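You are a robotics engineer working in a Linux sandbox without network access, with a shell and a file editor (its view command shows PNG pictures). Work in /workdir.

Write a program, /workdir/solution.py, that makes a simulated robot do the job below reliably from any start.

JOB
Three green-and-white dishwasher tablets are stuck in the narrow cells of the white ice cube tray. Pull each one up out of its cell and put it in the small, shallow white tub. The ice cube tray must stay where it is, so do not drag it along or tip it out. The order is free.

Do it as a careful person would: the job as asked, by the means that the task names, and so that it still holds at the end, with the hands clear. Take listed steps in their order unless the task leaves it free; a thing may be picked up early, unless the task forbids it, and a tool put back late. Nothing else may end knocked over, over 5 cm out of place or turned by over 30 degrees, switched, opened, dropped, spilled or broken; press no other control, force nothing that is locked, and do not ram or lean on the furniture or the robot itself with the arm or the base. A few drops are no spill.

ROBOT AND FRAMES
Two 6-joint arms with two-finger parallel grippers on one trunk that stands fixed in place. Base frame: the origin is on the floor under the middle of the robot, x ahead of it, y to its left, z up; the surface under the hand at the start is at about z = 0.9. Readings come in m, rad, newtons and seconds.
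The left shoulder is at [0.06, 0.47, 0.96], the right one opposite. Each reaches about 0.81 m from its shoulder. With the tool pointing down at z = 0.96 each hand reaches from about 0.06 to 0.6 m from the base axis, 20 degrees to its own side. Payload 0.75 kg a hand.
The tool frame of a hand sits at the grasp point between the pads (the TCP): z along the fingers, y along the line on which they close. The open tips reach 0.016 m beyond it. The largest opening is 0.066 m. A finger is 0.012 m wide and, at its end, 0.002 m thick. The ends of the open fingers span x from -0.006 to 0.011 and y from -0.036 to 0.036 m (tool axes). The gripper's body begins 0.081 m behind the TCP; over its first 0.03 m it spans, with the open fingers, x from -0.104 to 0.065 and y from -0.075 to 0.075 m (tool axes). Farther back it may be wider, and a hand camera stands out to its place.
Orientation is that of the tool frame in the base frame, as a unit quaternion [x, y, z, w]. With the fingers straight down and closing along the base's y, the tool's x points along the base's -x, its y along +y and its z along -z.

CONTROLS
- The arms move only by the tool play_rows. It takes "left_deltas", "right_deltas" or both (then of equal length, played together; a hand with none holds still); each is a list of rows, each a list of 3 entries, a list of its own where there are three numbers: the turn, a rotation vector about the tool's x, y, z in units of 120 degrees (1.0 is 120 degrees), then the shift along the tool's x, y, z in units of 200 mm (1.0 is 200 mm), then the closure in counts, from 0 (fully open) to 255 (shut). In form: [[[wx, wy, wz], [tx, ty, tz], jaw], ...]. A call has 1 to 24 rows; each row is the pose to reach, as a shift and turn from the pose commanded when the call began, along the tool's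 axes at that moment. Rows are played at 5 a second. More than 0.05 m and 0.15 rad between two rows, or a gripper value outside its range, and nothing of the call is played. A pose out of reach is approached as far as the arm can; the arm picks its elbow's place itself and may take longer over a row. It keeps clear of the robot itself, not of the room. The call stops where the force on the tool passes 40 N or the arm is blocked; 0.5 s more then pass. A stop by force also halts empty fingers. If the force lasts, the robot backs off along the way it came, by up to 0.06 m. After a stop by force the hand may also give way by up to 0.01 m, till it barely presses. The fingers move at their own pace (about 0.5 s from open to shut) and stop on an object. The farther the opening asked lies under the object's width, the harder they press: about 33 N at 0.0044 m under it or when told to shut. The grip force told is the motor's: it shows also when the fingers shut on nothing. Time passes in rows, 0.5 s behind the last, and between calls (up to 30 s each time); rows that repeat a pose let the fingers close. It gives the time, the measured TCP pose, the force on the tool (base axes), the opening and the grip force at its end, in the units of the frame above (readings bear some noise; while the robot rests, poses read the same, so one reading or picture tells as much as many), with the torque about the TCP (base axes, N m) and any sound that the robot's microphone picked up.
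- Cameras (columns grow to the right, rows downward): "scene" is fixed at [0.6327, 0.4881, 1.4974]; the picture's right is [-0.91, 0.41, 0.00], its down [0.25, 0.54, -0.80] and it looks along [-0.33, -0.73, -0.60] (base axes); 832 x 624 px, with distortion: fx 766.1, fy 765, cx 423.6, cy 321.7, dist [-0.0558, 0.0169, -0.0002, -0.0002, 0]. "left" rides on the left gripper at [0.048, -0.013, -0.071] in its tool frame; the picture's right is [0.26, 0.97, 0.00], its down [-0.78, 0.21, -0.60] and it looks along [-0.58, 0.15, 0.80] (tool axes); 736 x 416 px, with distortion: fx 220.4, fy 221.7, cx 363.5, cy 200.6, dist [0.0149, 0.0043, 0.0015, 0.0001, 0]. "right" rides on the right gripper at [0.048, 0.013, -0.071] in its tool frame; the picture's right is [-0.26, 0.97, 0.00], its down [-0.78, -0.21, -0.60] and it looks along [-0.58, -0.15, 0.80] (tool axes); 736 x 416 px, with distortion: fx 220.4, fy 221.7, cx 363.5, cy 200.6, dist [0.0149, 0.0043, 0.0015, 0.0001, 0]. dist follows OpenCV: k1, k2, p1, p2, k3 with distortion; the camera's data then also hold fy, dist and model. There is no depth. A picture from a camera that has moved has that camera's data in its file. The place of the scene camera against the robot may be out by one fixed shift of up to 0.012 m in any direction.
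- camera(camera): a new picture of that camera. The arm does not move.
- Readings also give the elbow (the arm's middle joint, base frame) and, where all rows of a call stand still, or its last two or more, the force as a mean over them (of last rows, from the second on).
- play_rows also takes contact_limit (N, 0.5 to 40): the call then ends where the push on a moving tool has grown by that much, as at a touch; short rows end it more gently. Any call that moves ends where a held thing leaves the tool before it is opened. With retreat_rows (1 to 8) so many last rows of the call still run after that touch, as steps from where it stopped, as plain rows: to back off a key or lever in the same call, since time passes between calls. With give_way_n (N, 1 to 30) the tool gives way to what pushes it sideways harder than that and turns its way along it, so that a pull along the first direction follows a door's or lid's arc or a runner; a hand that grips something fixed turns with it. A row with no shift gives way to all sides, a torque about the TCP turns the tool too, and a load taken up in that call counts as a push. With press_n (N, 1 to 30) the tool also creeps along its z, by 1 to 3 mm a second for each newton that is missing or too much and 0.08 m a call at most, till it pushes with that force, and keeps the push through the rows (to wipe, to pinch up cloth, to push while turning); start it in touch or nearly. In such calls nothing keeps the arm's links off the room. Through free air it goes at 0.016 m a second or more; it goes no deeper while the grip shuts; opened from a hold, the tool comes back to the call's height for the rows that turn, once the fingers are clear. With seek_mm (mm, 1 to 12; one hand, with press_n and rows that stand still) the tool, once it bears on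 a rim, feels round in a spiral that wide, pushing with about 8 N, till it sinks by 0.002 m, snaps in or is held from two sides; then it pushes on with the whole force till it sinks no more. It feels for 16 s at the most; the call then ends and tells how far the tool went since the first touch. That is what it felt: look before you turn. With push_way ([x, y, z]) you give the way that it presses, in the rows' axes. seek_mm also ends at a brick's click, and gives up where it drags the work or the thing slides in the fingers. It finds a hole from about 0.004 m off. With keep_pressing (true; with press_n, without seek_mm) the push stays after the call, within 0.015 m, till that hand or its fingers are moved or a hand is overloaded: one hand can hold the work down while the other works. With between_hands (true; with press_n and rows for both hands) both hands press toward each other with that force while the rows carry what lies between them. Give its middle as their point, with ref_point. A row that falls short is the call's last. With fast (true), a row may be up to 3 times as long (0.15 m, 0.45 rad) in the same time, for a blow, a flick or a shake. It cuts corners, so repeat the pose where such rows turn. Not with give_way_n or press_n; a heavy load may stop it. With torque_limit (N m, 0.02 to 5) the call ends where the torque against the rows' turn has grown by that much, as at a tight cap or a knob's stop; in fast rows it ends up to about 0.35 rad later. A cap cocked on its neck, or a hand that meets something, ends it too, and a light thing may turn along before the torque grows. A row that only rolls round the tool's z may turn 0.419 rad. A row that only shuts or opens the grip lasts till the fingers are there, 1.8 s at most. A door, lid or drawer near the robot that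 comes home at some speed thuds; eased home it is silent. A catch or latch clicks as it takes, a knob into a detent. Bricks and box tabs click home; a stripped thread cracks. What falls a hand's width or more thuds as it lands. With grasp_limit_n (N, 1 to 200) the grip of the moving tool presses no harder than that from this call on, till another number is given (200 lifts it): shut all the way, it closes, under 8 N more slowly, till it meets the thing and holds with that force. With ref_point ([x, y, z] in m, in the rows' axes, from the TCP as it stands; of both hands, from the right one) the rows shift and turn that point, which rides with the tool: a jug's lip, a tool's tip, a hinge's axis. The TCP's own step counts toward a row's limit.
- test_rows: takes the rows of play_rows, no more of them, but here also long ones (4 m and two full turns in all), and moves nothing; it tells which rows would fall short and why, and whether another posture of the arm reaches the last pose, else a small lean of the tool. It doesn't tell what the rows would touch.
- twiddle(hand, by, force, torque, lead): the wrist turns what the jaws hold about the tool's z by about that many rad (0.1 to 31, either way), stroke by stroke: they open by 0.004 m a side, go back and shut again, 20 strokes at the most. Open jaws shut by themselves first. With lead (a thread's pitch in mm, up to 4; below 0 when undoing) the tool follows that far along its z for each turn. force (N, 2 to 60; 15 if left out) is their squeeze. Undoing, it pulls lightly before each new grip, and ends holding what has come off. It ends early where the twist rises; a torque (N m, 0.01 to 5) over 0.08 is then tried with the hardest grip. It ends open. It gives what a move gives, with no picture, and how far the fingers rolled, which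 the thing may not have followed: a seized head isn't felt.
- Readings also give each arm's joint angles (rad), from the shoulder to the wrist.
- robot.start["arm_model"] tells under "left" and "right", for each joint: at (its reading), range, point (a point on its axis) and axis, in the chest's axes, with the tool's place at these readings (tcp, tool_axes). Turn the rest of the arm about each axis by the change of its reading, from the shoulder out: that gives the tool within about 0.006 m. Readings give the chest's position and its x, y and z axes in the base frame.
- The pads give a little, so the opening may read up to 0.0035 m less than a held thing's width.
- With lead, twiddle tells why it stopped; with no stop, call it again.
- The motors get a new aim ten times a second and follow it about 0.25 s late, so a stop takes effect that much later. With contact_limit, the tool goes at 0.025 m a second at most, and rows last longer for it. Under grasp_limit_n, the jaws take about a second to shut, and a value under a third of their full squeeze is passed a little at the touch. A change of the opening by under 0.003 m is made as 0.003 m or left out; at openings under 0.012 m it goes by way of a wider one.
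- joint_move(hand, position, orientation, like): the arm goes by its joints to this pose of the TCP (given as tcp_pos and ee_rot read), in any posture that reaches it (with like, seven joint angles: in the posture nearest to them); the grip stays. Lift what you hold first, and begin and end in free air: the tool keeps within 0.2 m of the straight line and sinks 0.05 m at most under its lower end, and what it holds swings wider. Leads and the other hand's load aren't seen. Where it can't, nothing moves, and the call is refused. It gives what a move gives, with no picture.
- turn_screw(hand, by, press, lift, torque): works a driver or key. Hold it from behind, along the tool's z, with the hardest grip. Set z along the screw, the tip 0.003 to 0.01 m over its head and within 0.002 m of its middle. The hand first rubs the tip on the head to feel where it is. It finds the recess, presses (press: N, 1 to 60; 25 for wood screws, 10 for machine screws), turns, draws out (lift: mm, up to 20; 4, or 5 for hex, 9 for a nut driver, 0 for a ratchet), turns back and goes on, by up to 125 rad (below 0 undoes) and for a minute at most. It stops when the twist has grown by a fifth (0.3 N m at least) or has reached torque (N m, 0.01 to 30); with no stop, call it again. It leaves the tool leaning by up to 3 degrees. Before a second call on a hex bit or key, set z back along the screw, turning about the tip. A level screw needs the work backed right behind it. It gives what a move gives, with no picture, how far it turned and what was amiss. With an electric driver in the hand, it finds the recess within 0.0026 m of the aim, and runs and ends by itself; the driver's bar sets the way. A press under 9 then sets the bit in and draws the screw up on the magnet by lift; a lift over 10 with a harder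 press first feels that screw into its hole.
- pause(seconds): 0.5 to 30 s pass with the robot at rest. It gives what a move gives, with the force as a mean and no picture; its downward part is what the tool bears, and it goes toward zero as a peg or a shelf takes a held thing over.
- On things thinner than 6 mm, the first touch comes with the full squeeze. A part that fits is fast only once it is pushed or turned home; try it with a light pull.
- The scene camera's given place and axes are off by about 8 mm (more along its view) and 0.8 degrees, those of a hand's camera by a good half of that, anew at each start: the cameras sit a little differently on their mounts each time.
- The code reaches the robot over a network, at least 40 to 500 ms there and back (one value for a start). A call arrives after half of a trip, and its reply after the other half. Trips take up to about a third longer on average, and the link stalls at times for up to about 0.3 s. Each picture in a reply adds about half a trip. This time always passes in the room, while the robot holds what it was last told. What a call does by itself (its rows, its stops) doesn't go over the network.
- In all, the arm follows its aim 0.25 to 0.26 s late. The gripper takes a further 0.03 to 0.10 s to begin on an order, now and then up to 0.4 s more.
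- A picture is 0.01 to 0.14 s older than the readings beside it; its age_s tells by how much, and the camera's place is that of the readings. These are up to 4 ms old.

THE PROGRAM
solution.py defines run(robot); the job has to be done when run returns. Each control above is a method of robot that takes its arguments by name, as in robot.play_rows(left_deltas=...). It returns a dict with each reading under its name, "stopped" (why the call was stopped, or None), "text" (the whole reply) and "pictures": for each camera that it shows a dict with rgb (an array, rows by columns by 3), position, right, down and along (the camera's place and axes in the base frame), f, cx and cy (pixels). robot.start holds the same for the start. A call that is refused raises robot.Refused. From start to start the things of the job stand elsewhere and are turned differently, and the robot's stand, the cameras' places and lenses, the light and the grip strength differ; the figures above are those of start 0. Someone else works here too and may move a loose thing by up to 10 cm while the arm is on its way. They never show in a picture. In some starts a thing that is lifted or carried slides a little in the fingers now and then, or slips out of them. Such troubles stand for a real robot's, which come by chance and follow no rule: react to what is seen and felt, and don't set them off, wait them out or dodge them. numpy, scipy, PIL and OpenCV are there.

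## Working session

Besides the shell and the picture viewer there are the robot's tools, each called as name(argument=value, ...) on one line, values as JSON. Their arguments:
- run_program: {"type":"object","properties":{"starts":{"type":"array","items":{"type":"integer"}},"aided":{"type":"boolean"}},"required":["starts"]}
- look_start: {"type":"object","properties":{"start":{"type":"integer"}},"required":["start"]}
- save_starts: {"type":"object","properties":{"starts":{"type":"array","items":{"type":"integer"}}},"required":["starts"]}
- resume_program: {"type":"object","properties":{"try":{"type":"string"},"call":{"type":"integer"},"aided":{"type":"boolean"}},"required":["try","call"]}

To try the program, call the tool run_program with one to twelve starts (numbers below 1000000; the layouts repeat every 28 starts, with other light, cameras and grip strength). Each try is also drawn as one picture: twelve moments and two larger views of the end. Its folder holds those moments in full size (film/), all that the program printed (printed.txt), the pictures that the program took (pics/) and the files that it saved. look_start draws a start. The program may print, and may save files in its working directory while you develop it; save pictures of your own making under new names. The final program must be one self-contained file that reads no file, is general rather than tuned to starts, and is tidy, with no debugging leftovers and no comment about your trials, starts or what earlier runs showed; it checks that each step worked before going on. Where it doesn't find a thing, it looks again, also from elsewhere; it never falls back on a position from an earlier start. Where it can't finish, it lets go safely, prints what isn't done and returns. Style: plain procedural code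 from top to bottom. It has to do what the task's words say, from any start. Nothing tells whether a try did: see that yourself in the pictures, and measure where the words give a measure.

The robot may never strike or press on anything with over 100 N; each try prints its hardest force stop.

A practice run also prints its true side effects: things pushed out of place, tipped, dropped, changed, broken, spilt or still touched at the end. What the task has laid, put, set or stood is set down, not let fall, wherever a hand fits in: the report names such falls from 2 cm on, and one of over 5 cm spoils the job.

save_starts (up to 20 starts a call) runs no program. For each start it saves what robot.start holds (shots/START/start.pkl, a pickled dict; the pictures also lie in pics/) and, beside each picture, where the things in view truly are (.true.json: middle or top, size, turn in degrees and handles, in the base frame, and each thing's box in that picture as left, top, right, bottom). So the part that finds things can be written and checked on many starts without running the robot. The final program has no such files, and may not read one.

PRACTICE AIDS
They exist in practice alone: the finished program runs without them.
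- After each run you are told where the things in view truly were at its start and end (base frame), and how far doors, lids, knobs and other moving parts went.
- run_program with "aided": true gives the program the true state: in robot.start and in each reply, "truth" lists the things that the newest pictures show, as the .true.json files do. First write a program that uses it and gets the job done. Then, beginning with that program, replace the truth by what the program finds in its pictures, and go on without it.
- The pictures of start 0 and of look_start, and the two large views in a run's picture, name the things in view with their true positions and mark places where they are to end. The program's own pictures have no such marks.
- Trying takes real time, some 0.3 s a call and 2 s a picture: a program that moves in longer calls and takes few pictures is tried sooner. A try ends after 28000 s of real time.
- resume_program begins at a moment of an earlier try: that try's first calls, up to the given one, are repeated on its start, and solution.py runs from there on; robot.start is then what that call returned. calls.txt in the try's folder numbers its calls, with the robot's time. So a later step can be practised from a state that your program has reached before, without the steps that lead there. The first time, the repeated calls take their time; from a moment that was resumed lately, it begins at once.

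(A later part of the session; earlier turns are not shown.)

View /workdir/pics/scenes0.png

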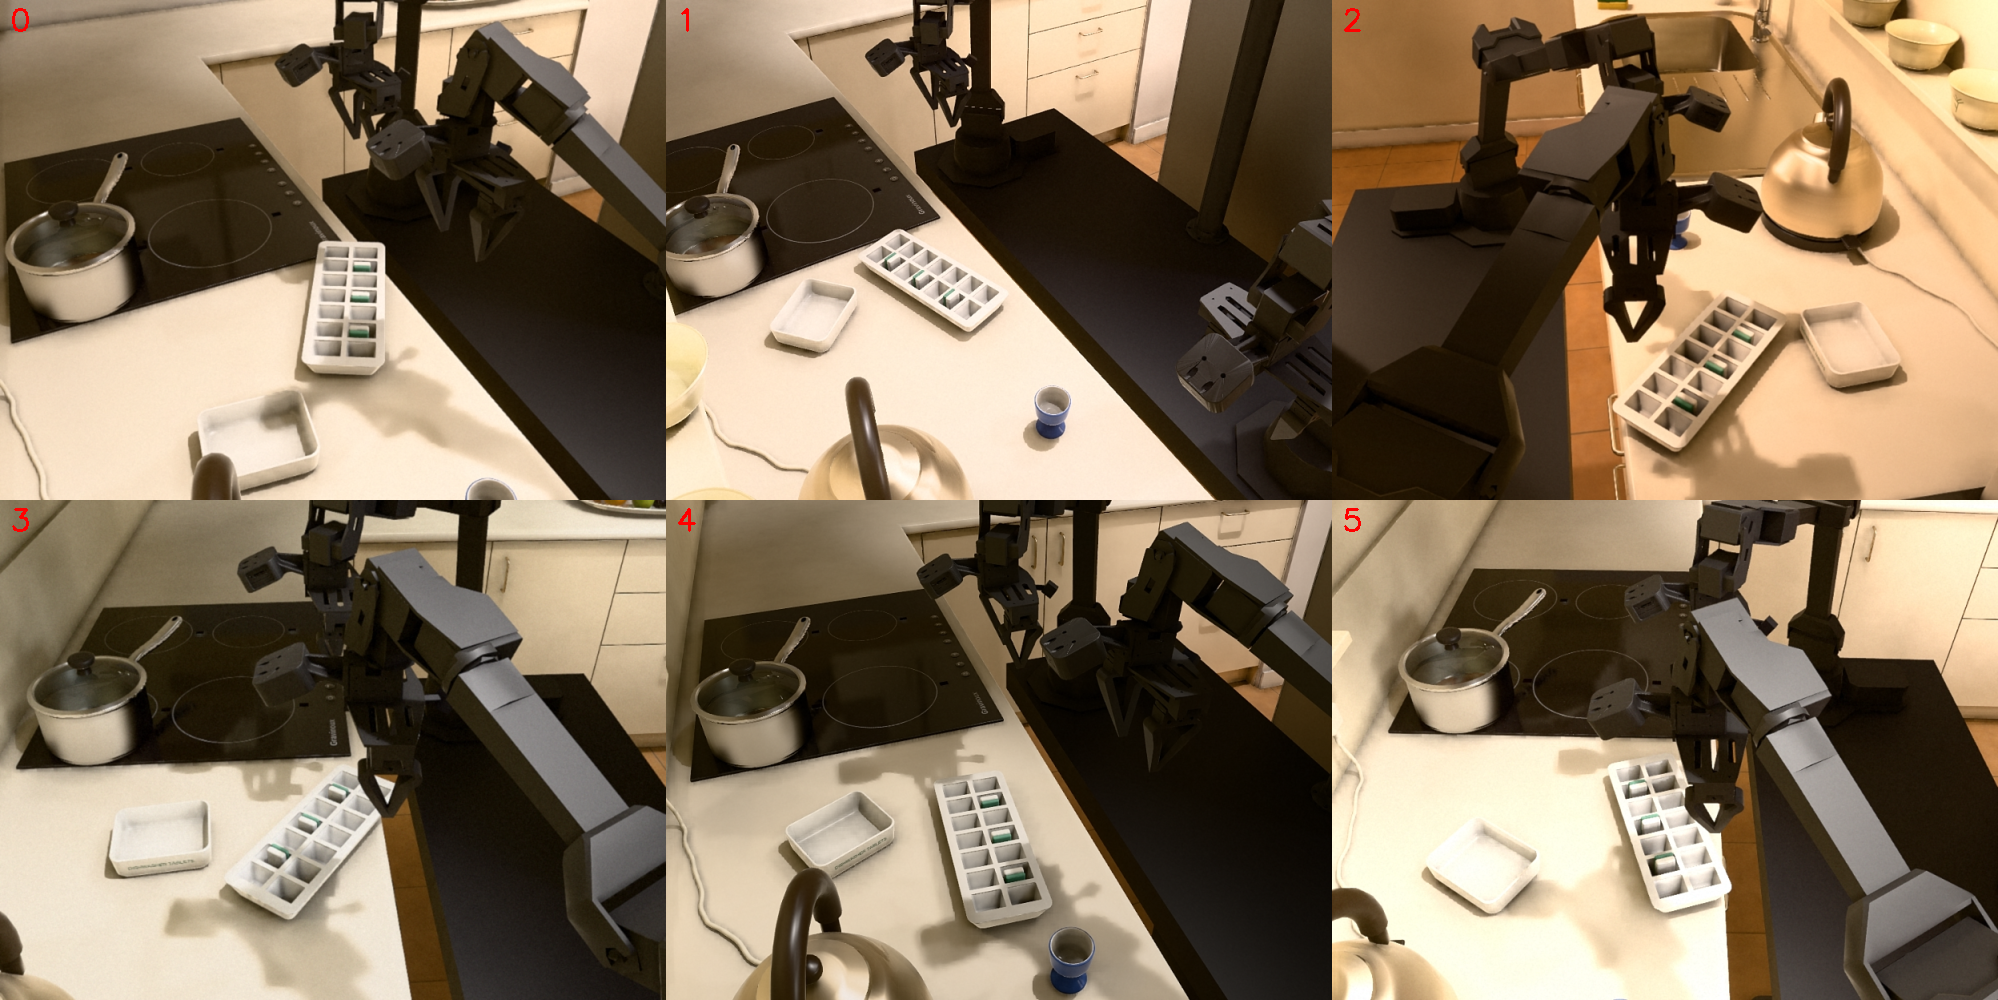

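View /workdir/pics/scenes6.png

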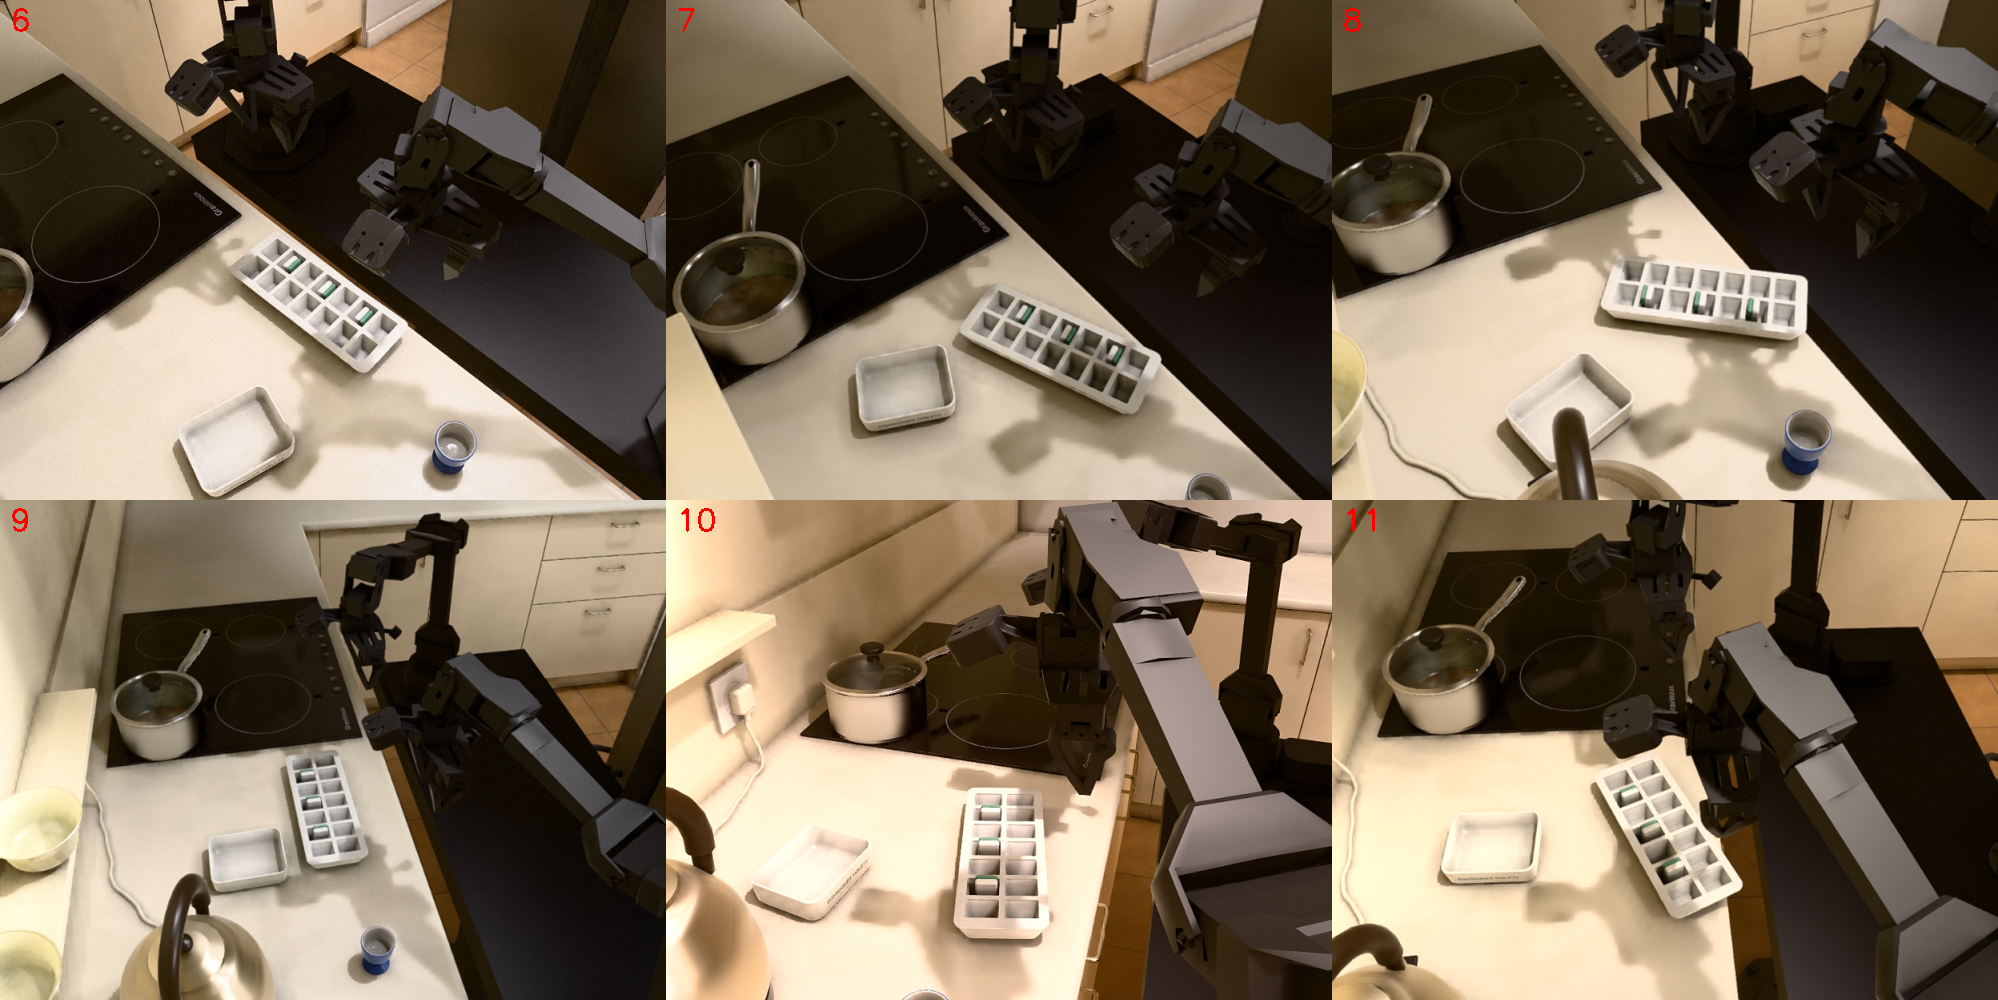

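View /workdir/pics/scenes12.png

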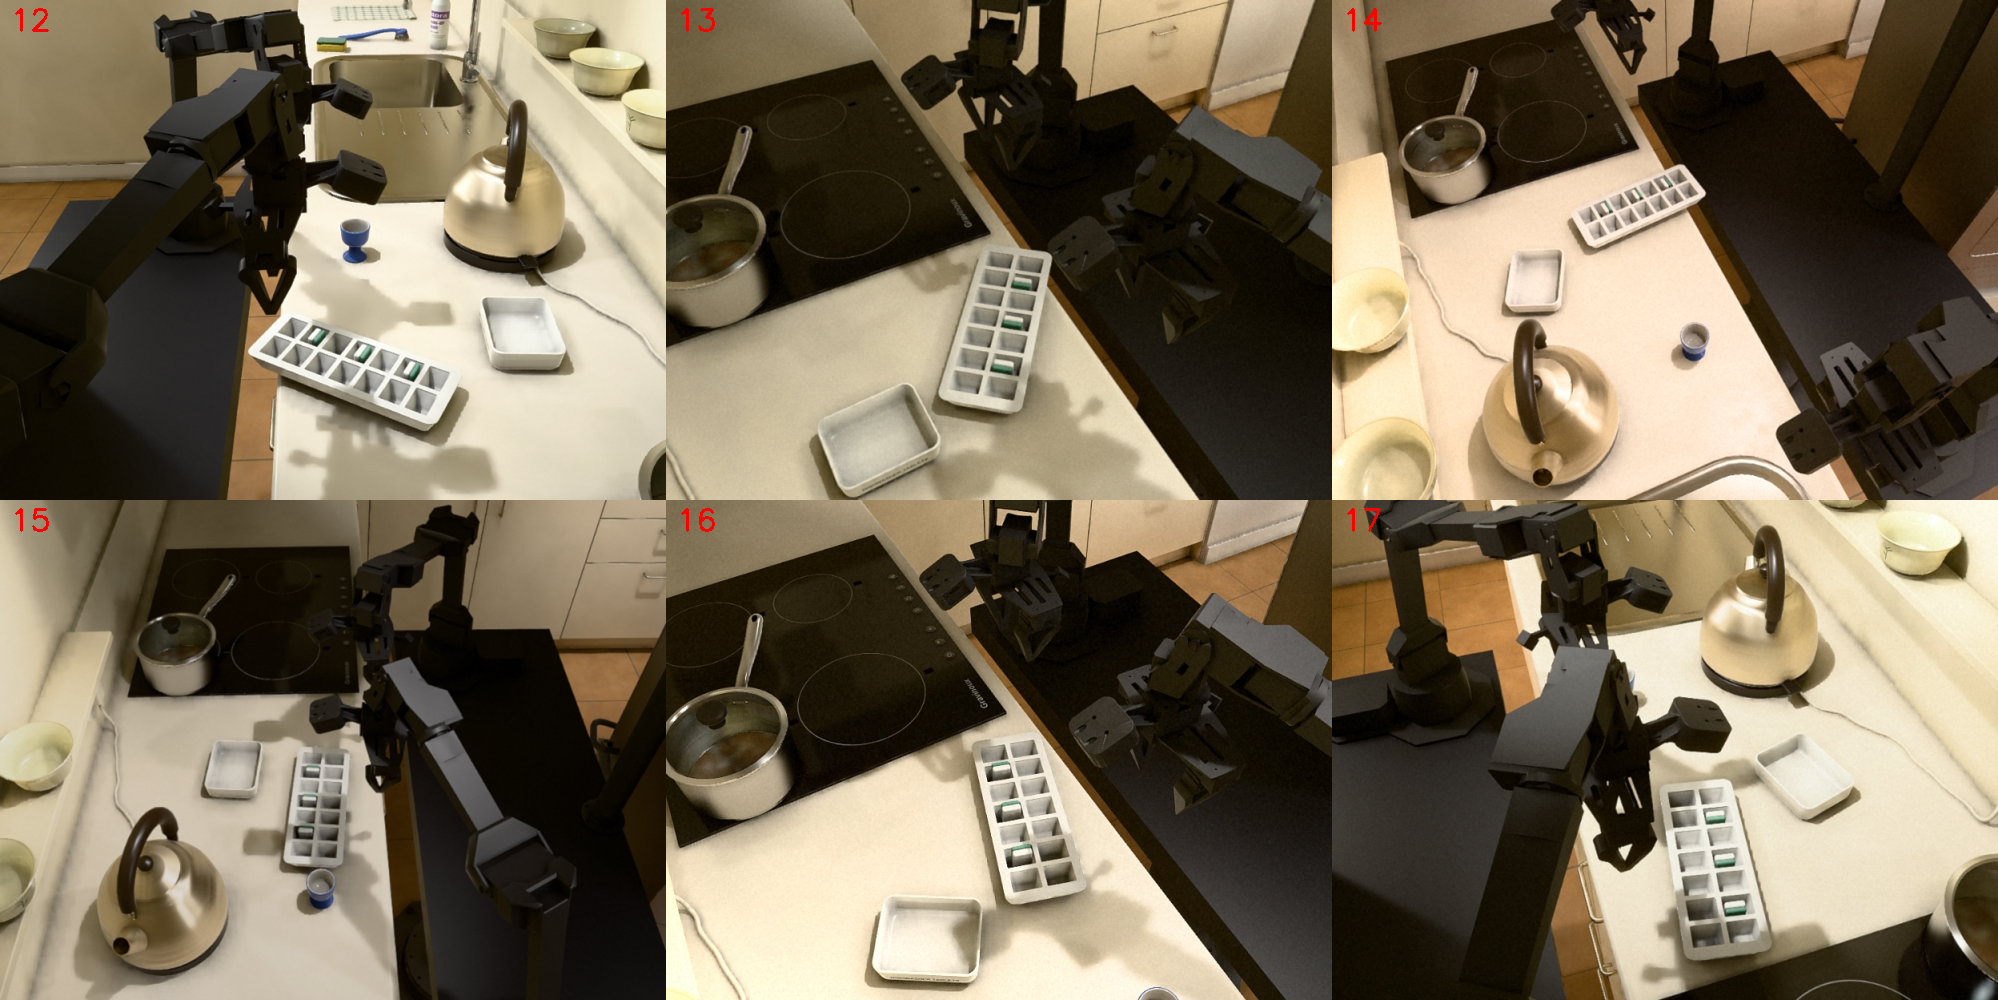

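View /workdir/pics/scenes18.png

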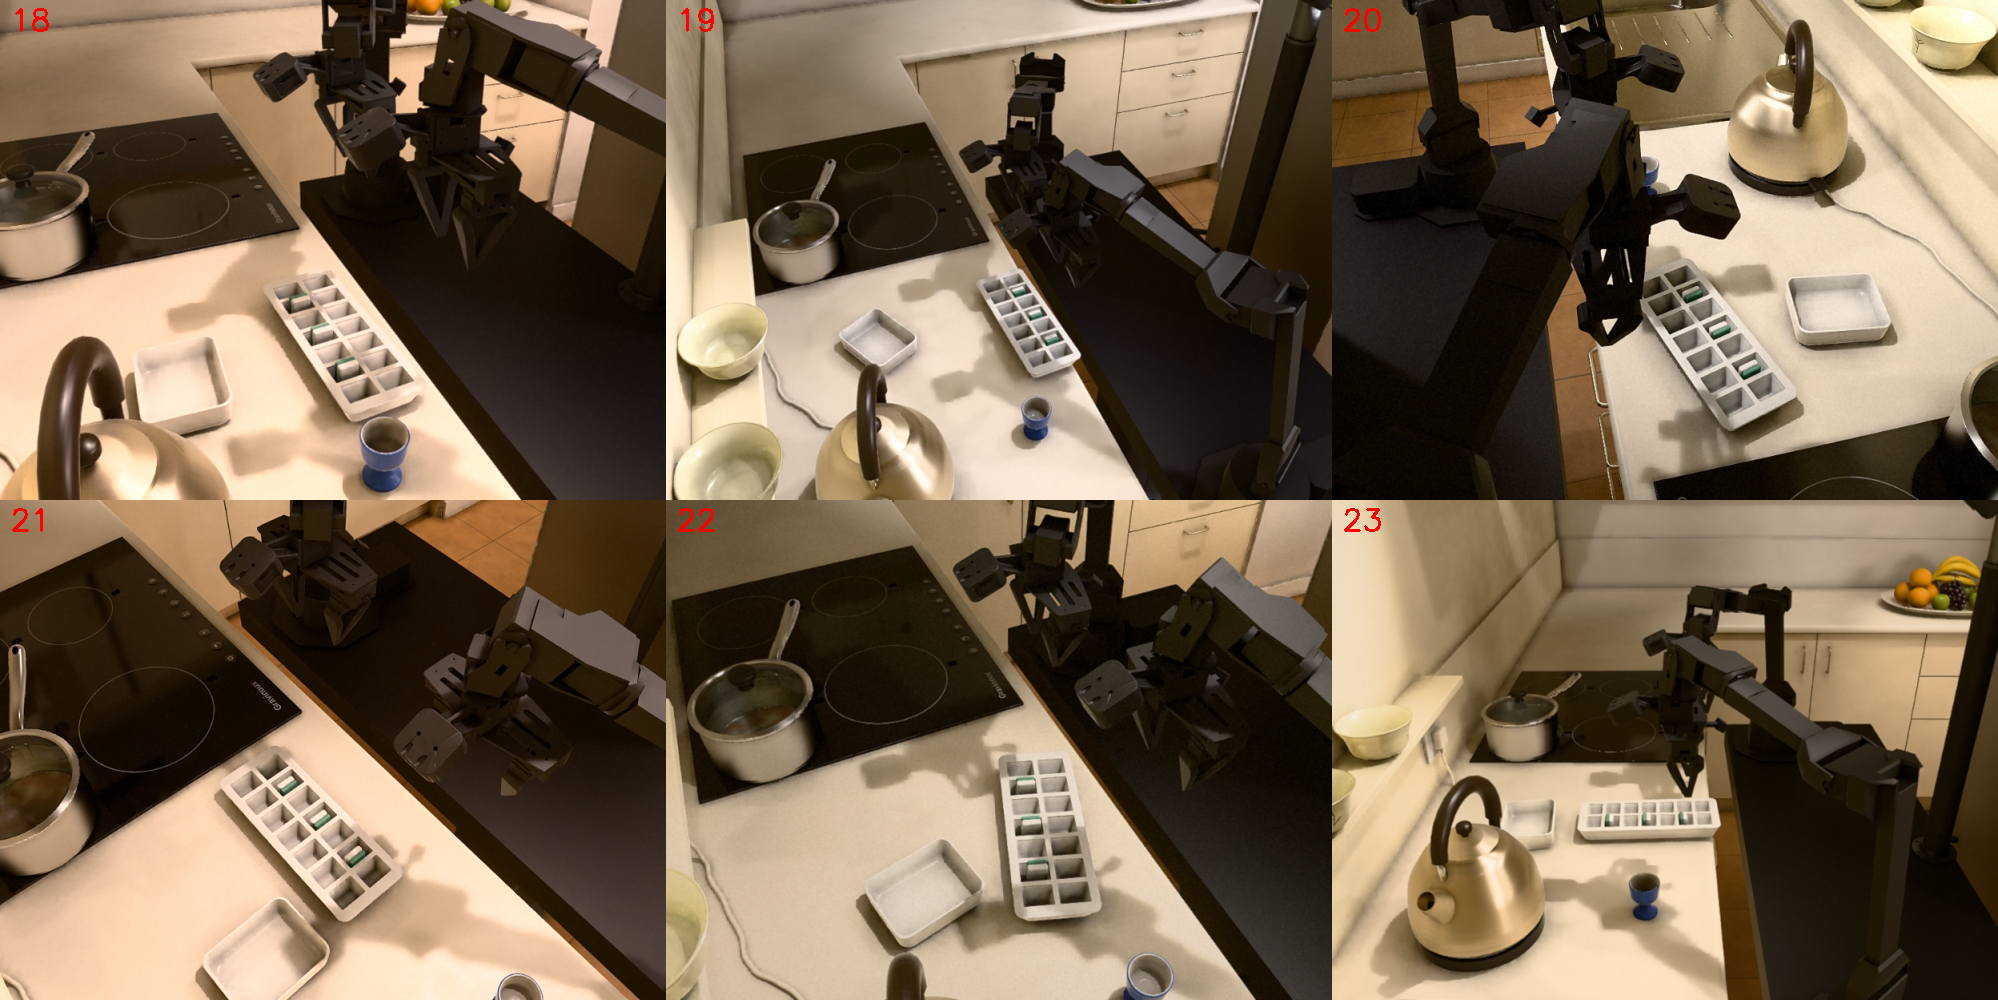

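```bash
cd /workdir; cat > zoom.py <<'E'
import pickle, json, numpy as np, cv2
ims=[]
for i,c in [(0,'scene'),(10,'scene'),(12,'scene'),(18,'scene'),(0,'left'),(0,'right')]:
    s=pickle.load(open(f'shots/{i}/start.pkl','rb'))
    b=[t for t in json.load(open(f'shots/{i}/pics/000_{c}.true.json'))['things'] if t['name']=='ice cube tray'][0]['box']
    im=s['pictures'][c]['rgb'][:,:,::-1]
    cx,cy=(b[0]+b[2])/2,(b[1]+b[3])/2; r=max(b[2]-b[0],b[3]-b[1])/2*1.05
    k=640/(2*r)
    M=np.array([[k,0,320-k*cx],[0,k,320-k*cy]])
    ims.append(cv2.warpAffine(np.ascontiguousarray(im),M,(640,640),flags=cv2.INTER_CUBIC))
cv2.imwrite('pics/z.png',np.vstack([np.hstack(ims[:3]),np.hstack(ims[3:])]))
E
python3 zoom.py; grep others summ.txt | head -8
```

```text
   others [('egg cup', [0.37, 0.25, 0.931], [0.05, 0.05, 0.062]), ('kettle lid', [0.628, 0.284, 1.078], [0.098, 0.098, 0.044]), ('kettle', [0.631, 0.294, 1.039], [0.226, 0.2, 0.247]), ('saucepan lid', [0.685, -0.335, 1.021], [0.18, 0.18, 0.058])]
   others [('egg cup', [0.37, 0.25, 0.931], [0.05, 0.05, 0.062]), ('kettle lid', [0.628, 0.284, 1.078], [0.098, 0.098, 0.044]), ('kettle', [0.63, 0.294, 1.039], [0.226, 0.2, 0.247]), ('saucepan lid', [0.685, -0.335, 1.021], [0.18, 0.18, 0.058])]
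   others [('egg cup', [0.37, 0.25, 0.931], [0.05, 0.05, 0.062]), ('kettle lid', [0.628, 0.284, 1.078], [0.098, 0.098, 0.044]), ('kettle', [0.631, 0.294, 1.039], [0.226, 0.2, 0.247])]
   others [('egg cup', [0.37, 0.25, 0.931], [0.05, 0.05, 0.062]), ('kettle lid', [0.628, 0.284, 1.078], [0.098, 0.098, 0.044]), ('kettle', [0.63, 0.294, 1.039], [0.226, 0.2, 0.247]), ('saucepan lid', [0.685, -0.335, 1.021], [0.18, 0.18, 0.058])]
   others [('egg cup', [0.37, 0.2, 0.931], [0.05, 0.05, 0.062]), ('kettle lid', [0.628, 0.234, 1.078], [0.098, 0.098, 0.044]), ('kettle', [0.63, 0.244, 1.039], [0.226, 0.2, 0.247]), ('saucepan lid', [0.685, -0.385, 1.021], [0.18, 0.18, 0.058]), ('kettle base', [0.628, 0.234, 0.911], [0.195, 0.195, 0.023])]
   others [('egg cup', [0.37, 0.25, 0.931], [0.05, 0.05, 0.062]), ('kettle lid', [0.628, 0.284, 1.078], [0.098, 0.098, 0.044]), ('kettle', [0.631, 0.294, 1.039], [0.226, 0.2, 0.247])]
   others [('egg cup', [0.37, 0.2, 0.931], [0.05, 0.05, 0.062]), ('kettle lid', [0.628, 0.234, 1.078], [0.098, 0.098, 0.044]), ('kettle', [0.631, 0.244, 1.039], [0.226, 0.2, 0.247]), ('kettle base', [0.628, 0.234, 0.911], [0.195, 0.195, 0.023])]
   others [('egg cup', [0.37, 0.25, 0.931], [0.05, 0.05, 0.062]), ('kettle lid', [0.628, 0.284, 1.078], [0.098, 0.098, 0.044]), ('kettle', [0.631, 0.294, 1.039], [0.226, 0.2, 0.247]), ('saucepan lid', [0.685, -0.335, 1.021], [0.18, 0.18, 0.058])]
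```

View /workdir/pics/z.png

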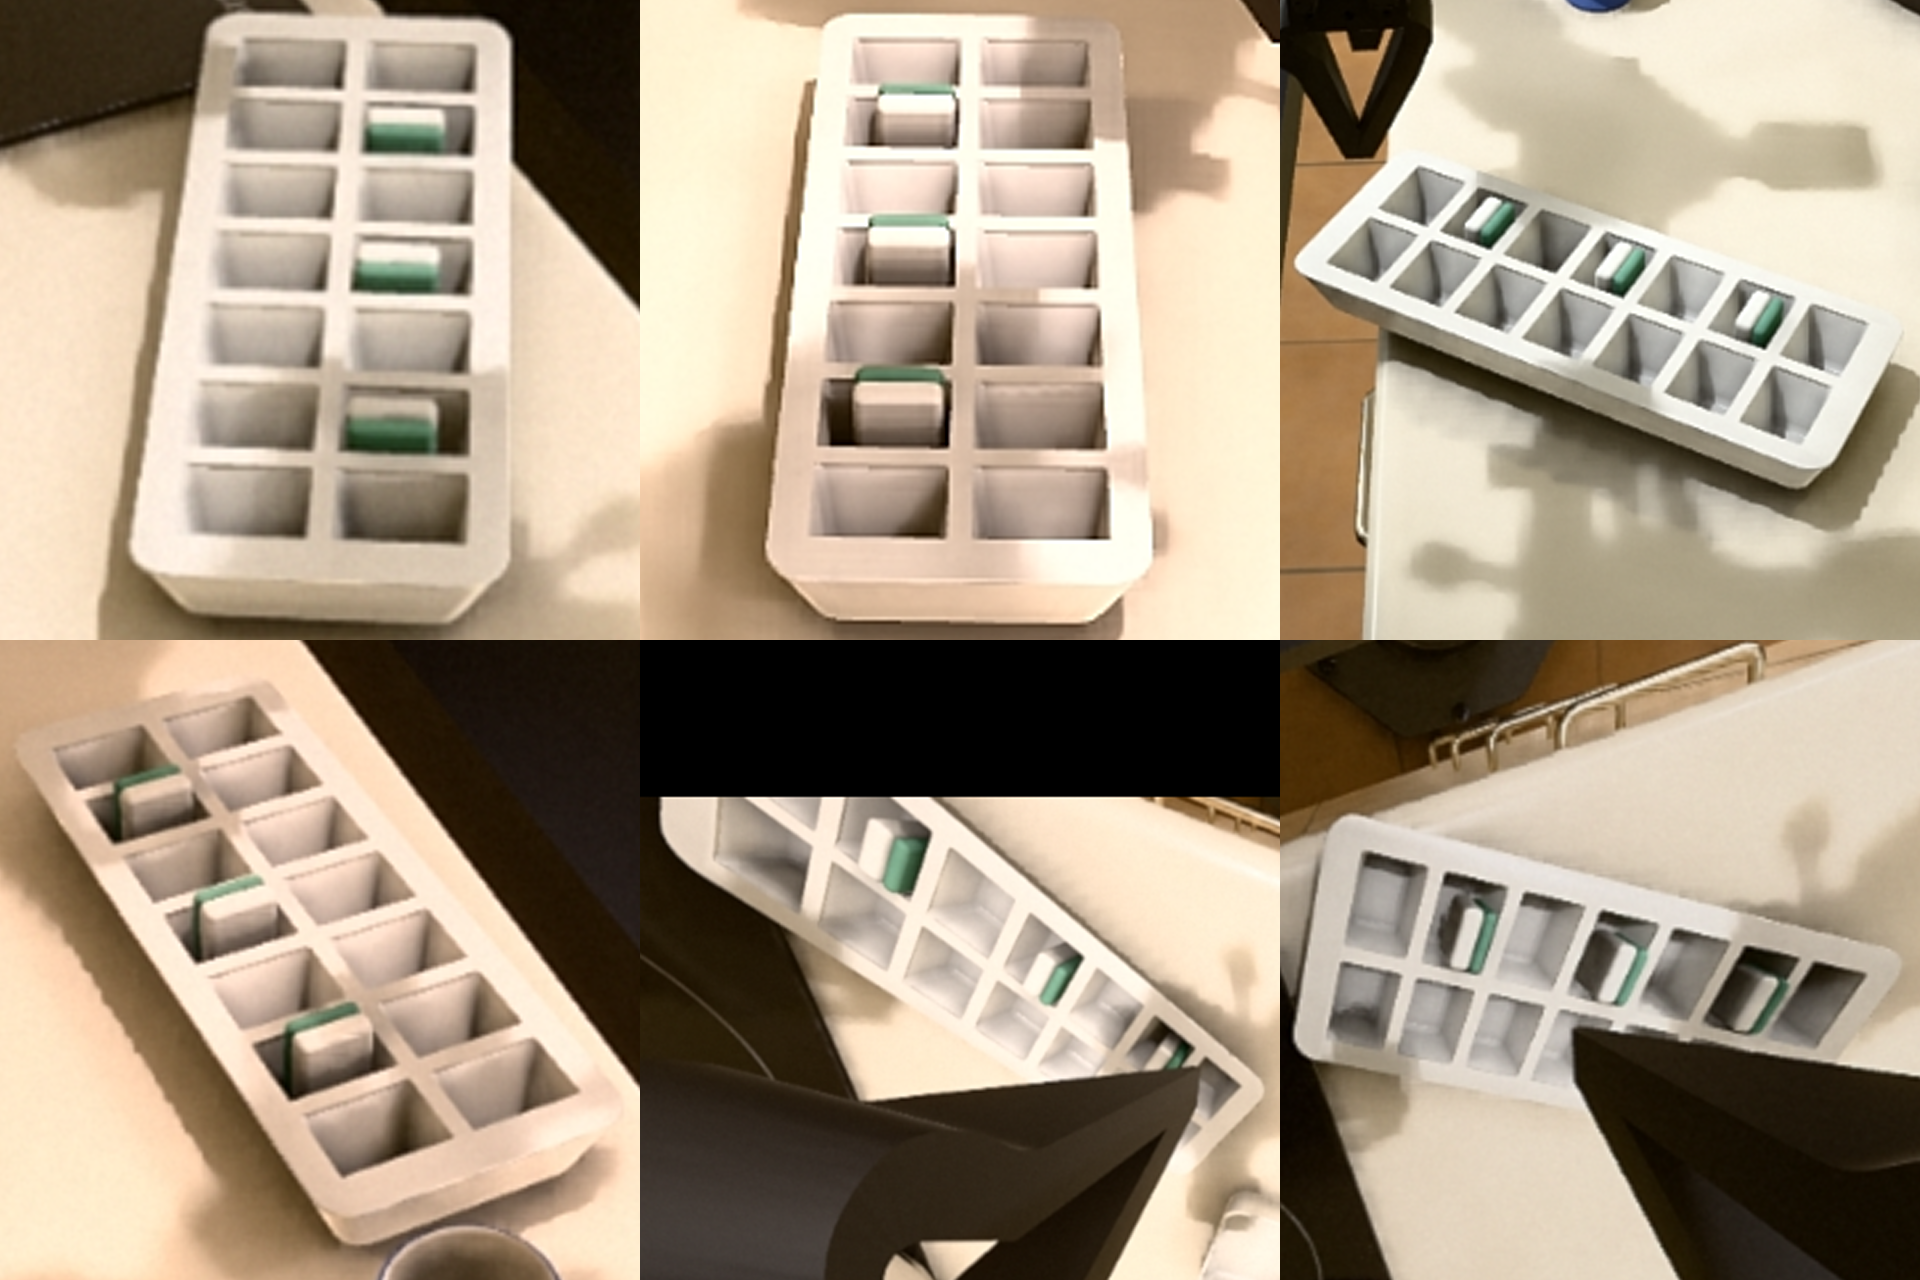

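```bash
cd /workdir; cat > solution.py <<'E'
import numpy as np, pickle
from scipy.spatial.transform import Rotation as Rot

def down(yaw):
    return Rot.from_euler('z', yaw).as_matrix() @ np.diag([-1., 1, -1])

def run(robot):
    log=[]
    st=robot.start
    print(st.keys())
    tr=st['truth']; print(tr if not isinstance(tr,list) else tr[:2])
    things = tr if isinstance(tr,list) else tr['things']
    tray=[t for t in things if t['name']=='ice cube tray'][0]
    tabs=sorted([t['centre'] for t in things if t['name']=='dishwasher tablet'],key=lambda c:c[1])
    h='right'
    S={'p':np.array(st[h+'_tcp_pos']),'R':Rot.from_quat(st[h+'_ee_rot']).as_matrix()}
    def go(p,R,jaw,step=0.03,hold=0,**kw):
        d=S['R'].T@(np.array(p)-S['p']); w=Rot.from_matrix(S['R'].T@R).as_rotvec()
        n=int(max(1,np.ceil(np.linalg.norm(d)/step),np.ceil(np.linalg.norm(w)/0.12)))
        rows=[[list(w*k/n/np.radians(120)),list(d*k/n/0.2),jaw] for k in list(range(1,n+1))+[n]*hold]
        r=robot.play_rows(**{h+'_deltas':rows},**kw)
        S['p']=np.array(p,float);S['R']=R
        Rm=Rot.from_quat(r[h+'_ee_rot']).as_matrix()
        print('t',r['clock'],'err mm',((np.array(r[h+'_tcp_pos'])-p)*1000).round(1),'deg',np.degrees(Rot.from_matrix(Rm@R.T).as_rotvec()).round(1),'F',r[h+'_wrist_force'],'w',r[h+'_gripper_width'],r[h+'_finger_force'],r['stopped'],list(r.get('pictures',{})))
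        log.append(r)
        return r
    def pic(c):
        r=robot.camera(camera=c); log.append(r); return r
    yaw=np.radians((tray['yaw']-90+90)%180-90)
    R=down(yaw); c=np.array(tabs[1])
    r=go([c[0],c[1],1.05],R,0); print(r['text']); print(r.keys())
    r=pic(h); print(r['text']); print(r.keys())
    for jaw in (255,200,150):
        go([c[0],c[1],1.05],R,jaw,hold=2); pic(h)
    for z in (1.02,0.995,0.98):
        go([c[0],c[1],z],R,150); pic(h)
    pic('scene')
    for dx in (0.002,0.004,0.006,0.004,0.002,0,-0.002):
        go([c[0]+dx,c[1],0.98],R,150)
    for dx in (0.002,0.004,0.006,0.004,0.002,0,-0.002):
        go([c[0],c[1]+dx,0.98],R,150)
    for dx in (0.002,0.004,0.006,0.004,0.002,0,-0.002):
        go([c[0],c[1],0.98+dx],R,150)
    print(robot.test_rows(right_deltas=[[[0,0,0],[-1.2,0.5,0],150]])['text'])
    pickle.dump(log,open('log.pkl','wb'))
E
```

```text
(no output)
```

run_program(starts=[0], aided=true)

```text
start 0: the program ran to its end; ended at 28 s after 37 calls; force stops 0; side effects: none; picture: runs/003_start0/film.png
truly, at the start (base frame, m): dishwasher tablet middle [0.367, -0.041, 0.922], turned -103.0 degrees; tablet tub middle [0.542, 0.056, 0.917], turned -7.0 degrees; dishwasher tablet middle [0.334, -0.103, 0.922], turned -103.0 degrees; dishwasher tablet middle [0.3, -0.165, 0.922], turned -68.0 degrees; ice cube tray middle [0.347, -0.116, 0.916], turned -118.0 degrees; egg cup middle [0.37, 0.25, 0.931], turned -90.0 degrees; hob power key middle [0.304, -0.42, 0.906], slid to -0.0 (shut 0.0, open 0.002); hob minus key middle [0.304, -0.46, 0.906], slid to -0.0 (shut 0.0, open 0.002); hob plus key middle [0.304, -0.5, 0.906], slid to -0.0 (shut 0.0, open 0.002); hob one zone key middle [0.304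, -0.56, 0.906], slid to -0.0 (shut 0.0, open 0.002); kettle switch middle [0.64, 0.166, 0.938], turned to -0.0 degrees (shut 0.0, open 14.0); kettle lid middle [0.628, 0.284, 1.078], turned -104.0 degrees; kettle middle [0.631, 0.294, 1.039], turned -104.0 degrees; top narrow drawer middle [0.487, -0.034, 0.739], slid to 0.0 (shut 0.0, open 0.4); saucepan lid middle [0.685, -0.335, 1.021], turned -115.0 degrees; hob two zone key middle [0.304, -0.6, 0.906], slid to -0.0 (shut 0.0, open 0.002)
truly, at the end (base frame, m): dishwasher tablet middle [0.367, -0.041, 0.922], turned -103.0 degrees; tablet tub middle [0.542, 0.056, 0.917], turned -7.0 degrees; dishwasher tablet middle [0.334, -0.103, 0.922], turned -103.0 degrees; dishwasher tablet middle [0.3, -0.165, 0.922], turned -68.0 degrees; ice cube tray middle [0.347, -0.116, 0.916], turned -118.0 degrees; top narrow drawer middle [0.487, -0.034, 0.739], slid to 0.0 (shut 0.0, open 0.4); egg cup middle [0.37, 0.25, 0.931], turned -90.0 degrees; hob plus key middle [0.304, -0.5, 0.906], slid to -0.0 (shut 0.0, open 0.002); kettle switch middle [0.64, 0.166, 0.938], turned to -0.0 degrees (shut 0.0, open 14.0); kettle lid middle [0.628, 0.284, 1.078], turned -104.0 degrees; saucepan lid middle [0.685, -0.335, 1.021], turned -115.0 degrees; saucepan middle [0.65, -0.41, 0.955], turned -115.0 degrees; kettle middle [0.631, 0.294, 1.039], turned -104.0 degrees; kettle cord middle [0.759, -0.005, 0.912]
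truly, parts that move: hob power key slides from 0 (shut) to 2 (open) mm: -0 at the start, -0 to -0 on the way, -0 at the end; hob minus key slides from 0 (shut) to 2 (open) mm: -0 at the start, -0 to -0 on the way, -0 at the end; hob plus key slides from 0 (shut) to 2 (open) mm: -0 at the start, -0 to -0 on the way, -0 at the end; hob one zone key slides from 0 (shut) to 2 (open) mm: -0 at the start, -0 to -0 on the way, -0 at the end; kettle switch turns from 0 (shut) to 14 (open) degrees: -0 at the start, -0 to -0 on the way, -0 at the end; top narrow drawer slides from 0 (shut) to 400 (open) mm: 0 at the start, 0 to 0 on the way, 0 at the end; hob two zone key slides from 0 (shut) to 2 (open) mm: -0 at the start, -0 to -0 on the way, -0 at the end
rr mm [-1.1 -0.9  1.8] deg [ 0.1 -0.1  0.2] F [-9.6, -12.3, -5.3] w 0.014 0.1 None []
t 6.8 err mm [-1.2 -0.4  1.5] deg [ 0.2 -0.1  0.2] F [0.1, 0.3, 2.1] w 0.027 0.1 None []
t 8.0 err mm [-0.7  0.4  1.4] deg [0.  0.  0.2] F [4.0, 6.1, 6.4] w 0.027 0.1 None []
t 9.1 err mm [-1.2 -0.3  1.9] deg [ 0.2 -0.1  0.2] F [3.1, 4.2, 5.5] w 0.027 0.1 None []
t 10.1 err mm [-0.3  1.3  5.5] deg [ 0.5 -0.4  0.2] F [0.4, 2.6, 5.4] w 0.027 0.0 None []
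t 11.3 err mm [-1.5  0.6  3.9] deg [ 0.4 -0.3  0.2] F [-2.3, -1.1, 3.4] w 0.027 0.0 None []
t 12.3 err mm [-1.9 -0.4  1.3] deg [ 0.2 -0.1  0.2] F [-9.2, -11.2, -3.0] w 0.027 0.1 None []
t 13.1 err mm [-1.5 -0.1  1.3] deg [ 0.2 -0.1  0.2] F [-10.6, -12.5, -5.0] w 0.027 0.0 None []
t 13.9 err mm [0.8 0.  1.6] deg [ 0.2 -0.2  0.2] F [-1.2, -2.7, 0.1] w 0.027 0.1 None []
t 14.8 err mm [ 1.5 -0.6  0.2] deg [0.  0.  0.2] F [4.1, 5.3, 5.3] w 0.027 0.0 None []
t 15.6 err mm [ 1.6 -0.6 -2.1] deg [-0.2  0.2  0.2] F [6.3, 6.9, 4.7] w 0.027 0.0 None []
t 16.4 err mm [ 1.5 -0.7 -4. ] deg [-0.4  0.3  0.3] F [7.4, 8.6, 5.3] w 0.027 0.0 None []
t 17.3 err mm [ 0.  -2.  -2.9] deg [-0.2  0.2  0.3] F [-6.3, -10.5, -4.6] w 0.027 0.1 None []
t 18.1 err mm [ 0.6 -1.8 -0.1] deg [ 0.1 -0.   0.3] F [-8.7, -13.4, -5.0] w 0.027 0.1 None []
t 19.0 err mm [ 0.2 -1.9  1.3] deg [ 0.2 -0.1  0.2] F [-10.0, -13.5, -4.4] w 0.027 0.0 None []
t 19.8 err mm [0.2 0.2 1.2] deg [ 0.2 -0.2  0.3] F [-2.3, -1.6, 1.7] w 0.027 0.0 None []
t 20.6 err mm [-0.3  1.1 -0.1] deg [0.  0.  0.2] F [3.6, 7.1, 4.6] w 0.027 0.0 None []
t 21.5 err mm [-0.8  1.2 -3.2] deg [-0.3  0.3  0.2] F [4.9, 8.9, 5.0] w 0.027 0.0 None []
t 22.3 err mm [-0.3  2.2 -4.3] deg [-0.4  0.3  0.2] F [6.5, 9.6, 3.8] w 0.027 0.0 None []
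t 23.1 err mm [ 0.2 -0.6 -6.5] deg [-0.6  0.4  0.2] F [-5.6, -6.4, -5.6] w 0.027 0.1 None []
t 24.0 err mm [-0.1 -1.  -7.3] deg [-0.7  0.5  0.2] F [-5.9, -6.6, -6.0] w 0.027 0.1 None []
t 24.8 err mm [-0.2 -1.  -7.5] deg [-0.7  0.5  0.2] F [-3.8, -6.6, -6.0] w 0.027 0.0 None []
t 25.7 err mm [-0.1 -0.9 -5.3] deg [-0.7  0.5  0.2] F [2.1, 2.2, 0.6] w 0.027 0.0 None []
t 26.5 err mm [ 0.2 -0.5 -3.3] deg [-0.6  0.4  0.2] F [3.4, 3.8, 2.6] w 0.027 0.1 None []
t 27.3 err mm [ 0.3  0.  -2.6] deg [-0.4  0.3  0.2] F [6.0, 7.4, 4.7] w 0.027 0.2 None []
t 28.2 err mm [ 0.2  0.1 -2.3] deg [-0.3  0.2  0.2] F [6.6, 7.4, 4.7] w 0.027 0.1 None []
right hand would fall short: row 1 (row 1: the arm is stretched; short by 0.091 m and 0.0 rad; no clear posture reaches the last pose from here)
```

```bash
cd /workdir; ls -R runs/003_start0 | head -50; head -c 5000 runs/003_start0/printed.txt | tail -c 4200; cat runs/003_start0/calls.txt | head -8 | cut -c1-300
```

```text
runs/003_start0:
calls.txt
film
film.png
log.pkl
pics
printed.txt
solution.py

runs/003_start0/film:
00_0s.png
01_5s.png
02_5s.png
03_10s.png
04_10s.png
05_16s.png
06_16s.png
07_21s.png
08_21s.png
09_26s.png
10_26s.png
11_28s.png

runs/003_start0/pics:
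000_left.json
000_left.png
000_right.json
000_right.png
000_scene.json
000_scene.png
002_right.json
002_right.png
004_right.json
004_right.png
007_right.json
007_right.png
009_right.json
009_right.png
011_right.json
011_right.png
013_right.json
013_right.png
015_right.json
015_right.png
016_scene.json
016_scene.png
015], 'yaw': -103.0, 'tilt': 90, 'foot_top_z': [0.904, 0.94]}, {'name': 'tablet tub', 'centre': [0.542, 0.056, 0.917], 'size': [0.125, 0.1, 0.035], 'yaw': -7.0, 'tilt': 0, 'foot_top_z': [0.9, 0.935]}]
t 1.6 err mm [-1.4 -3.4  1.6] deg [-0.2  0.1  0.2] F [-8.7, -13.0, -5.8] w 0.066 0.0 None []
clock: 1.6
left_tcp_pos: [0.2868, 0.0451, 1.1197]
left_ee_rot: [0.002, 1.0, 0.006, -0.004]
left_wrist_force: [-5.0, 7.0, -6.0]
left_ft_torque: [-0.2, -0.17, 0.01]
left_gripper_width: 0.066
left_finger_force: 0.0
left_joint angles: [1.079, 0.648, 0.0, 0.377, 0.003, 2.133, 1.077]
left_elbow: [0.168, 0.2689, 1.1631]
right_tcp_pos: [0.3326, -0.1064, 1.0516]
right_ee_rot: [0.24, 0.971, -0.002, 0.0]
right_wrist_force: [-8.7, -13.0, -5.8]
right_ft_torque: [-0.38, 0.15, 0.02]
right_gripper_width: 0.066
right_finger_force: 0.0
right_joint angles: [0.927, 0.342, 0.0, 1.133, 0.0, 1.67, 1.412]
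right_elbow: [0.154, -0.3451, 1.2231]
right joints allow a turn about the tool's z of: [1.571, -4.363]
chest position: [-0.0001, 0.0, 0.9598]
chest axes: [[1.0, 0.0, 0.0], [0.0, 1.0, 0.0], [0.0, 0.0, 1.0]]
dict_keys(['stopped', 'text', 'clock', 'left_tcp_pos', 'left_ee_rot', 'left_wrist_force', 'left_ft_torque', 'left_gripper_width', 'left_finger_force', 'left_joint angles', 'left_elbow', 'right_tcp_pos', 'right_ee_rot', 'right_wrist_force', 'right_ft_torque', 'right_gripper_width', 'right_finger_force', 'right_joint angles', 'right_elbow', "right joints allow a turn about the tool's z of", 'chest position', 'chest axes', 'truth', 'pictures'])
taken
dict_keys(['stopped', 'text', 'taken', 'truth', 'pictures'])
t 3.7 err mm [-0.9 -1.3  1.7] deg [-0.1 -0.2  0.2] F [-3.9, -6.3, -0.9] w 0.0 25.6 None []
t 5.4 err mm [-1.1 -0.9  1.8] deg [ 0.1 -0.1  0.2] F [-9.6, -12.3, -5.3] w 0.014 0.1 None []
t 6.8 err mm [-1.2 -0.4  1.5] deg [ 0.2 -0.1  0.2] F [0.1, 0.3, 2.1] w 0.027 0.1 None []
t 8.0 err mm [-0.7  0.4  1.4] deg [0.  0.  0.2] F [4.0, 6.1, 6.4] w 0.027 0.1 None []
t 9.1 err mm [-1.2 -0.3  1.9] deg [ 0.2 -0.1  0.2] F [3.1, 4.2, 5.5] w 0.027 0.1 None []
t 10.1 err mm [-0.3  1.3  5.5] deg [ 0.5 -0.4  0.2] F [0.4, 2.6, 5.4] w 0.027 0.0 None []
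t 11.3 err mm [-1.5  0.6  3.9] deg [ 0.4 -0.3  0.2] F [-2.3, -1.1, 3.4] w 0.027 0.0 None []
t 12.3 err mm [-1.9 -0.4  1.3] deg [ 0.2 -0.1  0.2] F [-9.2, -11.2, -3.0] w 0.027 0.1 None []
t 13.1 err mm [-1.5 -0.1  1.3] deg [ 0.2 -0.1  0.2] F [-10.6, -12.5, -5.0] w 0.027 0.0 None []
t 13.9 err mm [0.8 0.  1.6] deg [ 0.2 -0.2  0.2] F [-1.2, -2.7, 0.1] w 0.027 0.1 None []
t 14.8 err mm [ 1.5 -0.6  0.2] deg [0.  0.  0.2] F [4.1, 5.3, 5.3] w 0.027 0.0 None []
t 15.6 err mm [ 1.6 -0.6 -2.1] deg [-0.2  0.2  0.2] F [6.3, 6.9, 4.7] w 0.027 0.0 None []
t 16.4 err mm [ 1.5 -0.7 -4. ] deg [-0.4  0.3  0.3] F [7.4, 8.6, 5.3] w 0.027 0.0 None []
t 17.3 err mm [ 0.  -2.  -2.9] deg [-0.2  0.2  0.3] F [-6.3, -10.5, -4.6] w 0.027 0.1 None []
t 18.1 err mm [ 0.6 -1.8 -0.1] deg [ 0.1 -0.   0.3] F [-8.7, -13.4, -5.0] w 0.027 0.1 None []
t 19.0 err mm [ 0.2 -1.9  1.3] deg [ 0.2 -0.1  0.2] F [-10.0, -13.5, -4.4] w 0.027 0.0 None []
t 19.8 err mm [0.2 0.2 1.2] deg [ 0.2 -0.2  0.3] F [-2.3, -1.6, 1.7] w 0.027 0.0 None []
t 20.6 err mm [-0.3  1.1 -0.1] deg [0.  0.  0.2] F [3.6, 7.1, 4.6] w 0.027 0.0 None []
t 21.5 err mm [-0.8  1.2 -3.2] deg [-0.3  0.3  0.2] F [4.9, 8.9, 5.0] w 0.027 0.0 None []
t 22.3 err mm [-0.3  2.2 -4.3] deg [-0.4  0.3  0.2] F [6.5, 9.6, 3.8] w 0.027 0.0 None []
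t 23.1 err mm [ 0.2 -0.6 -6.5] deg [-0.6  0.4  0.2] F [-5.6, -6.4, -5.6] w 0.027 0.1 None []
t 24.0 err mm [-0.1 -1.  -7.3] deg [-0.7  0.5  0.2] F [-5.9, -6.6, -6.0] w 0.027 0.1 None []
t 24.8 err mm [-0.2 -1.  -7.5] deg [-0.7  0.5  0.2] F [-3.8, -6.6, -6.0] w 0.027 0.0 None []
t 25.7 err mm [-0.1 -0.9 -5.3] deg [-0.7  0.5  0.2] F [2.1, 2.2, 0.6] w 0.027 0.0 None []
t 26.5 err mm [ 0.2 -0.5 -3.3] deg [-0.6  0.4  0.2] F [3.4, 3.8, 2.6] w 0.027 0.1 None []
t 27.3 err mm [ 0.3  0.  -2.6] deg [-0.4  0.3  0.2] F [6.0, 7.4, 4.7] w 0.027 0.2 None []
t 28.2 err mm [ 0.2  0.1 -2.3] deg [-0.3  0.2  0.2] F [6.6, 7.4, 4.7] w 0.027 0.1 None []
right hand would fall short: row 1 (row 1: the arm is stretched; short by 0.091 m and 0.0 rad; no clear posture reaches the last pose from here)
1 1.6 s play_rows
2 2.0 s camera
3 3.7 s play_rows
4 3.8 s camera
5 5.4 s play_rows
6 5.5 s camera
7 6.8 s play_rows
8 6.9 s camera
```

```bash
cd /workdir; cat > mont.py <<'E'
import sys, cv2, numpy as np
# mont.py out cols scale files...
out,cols,sc=sys.argv[1],int(sys.argv[2]),float(sys.argv[3])
ims=[]
for f in sys.argv[4:]:
    im=cv2.imread(f); im=cv2.resize(im,None,fx=sc,fy=sc,interpolation=cv2.INTER_AREA if sc<1 else cv2.INTER_CUBIC)
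    cv2.putText(im,f.split('/')[-1][:-4] if 'shots' not in f else f.split('/')[1],(5,20),0,0.6,(0,0,255),2); ims.append(im)
H=max(i.shape[0] for i in ims);W=max(i.shape[1] for i in ims)
ims=[np.pad(i,((0,H-i.shape[0]),(0,W-i.shape[1]),(0,0))) for i in ims]
while len(ims)%cols: ims.append(np.zeros_like(ims[0]))
cv2.imwrite(out,np.vstack([np.hstack(ims[k:k+cols]) for k in range(0,len(ims),cols)]))
E
P=runs/003_start0/pics; python3 mont.py pics/m.png 2 1.2 $P/002_right.png $P/004_right.png $P/007_right.png $P/009_right.png $P/011_right.png $P/015_right.png
```

```text
(no output)
```

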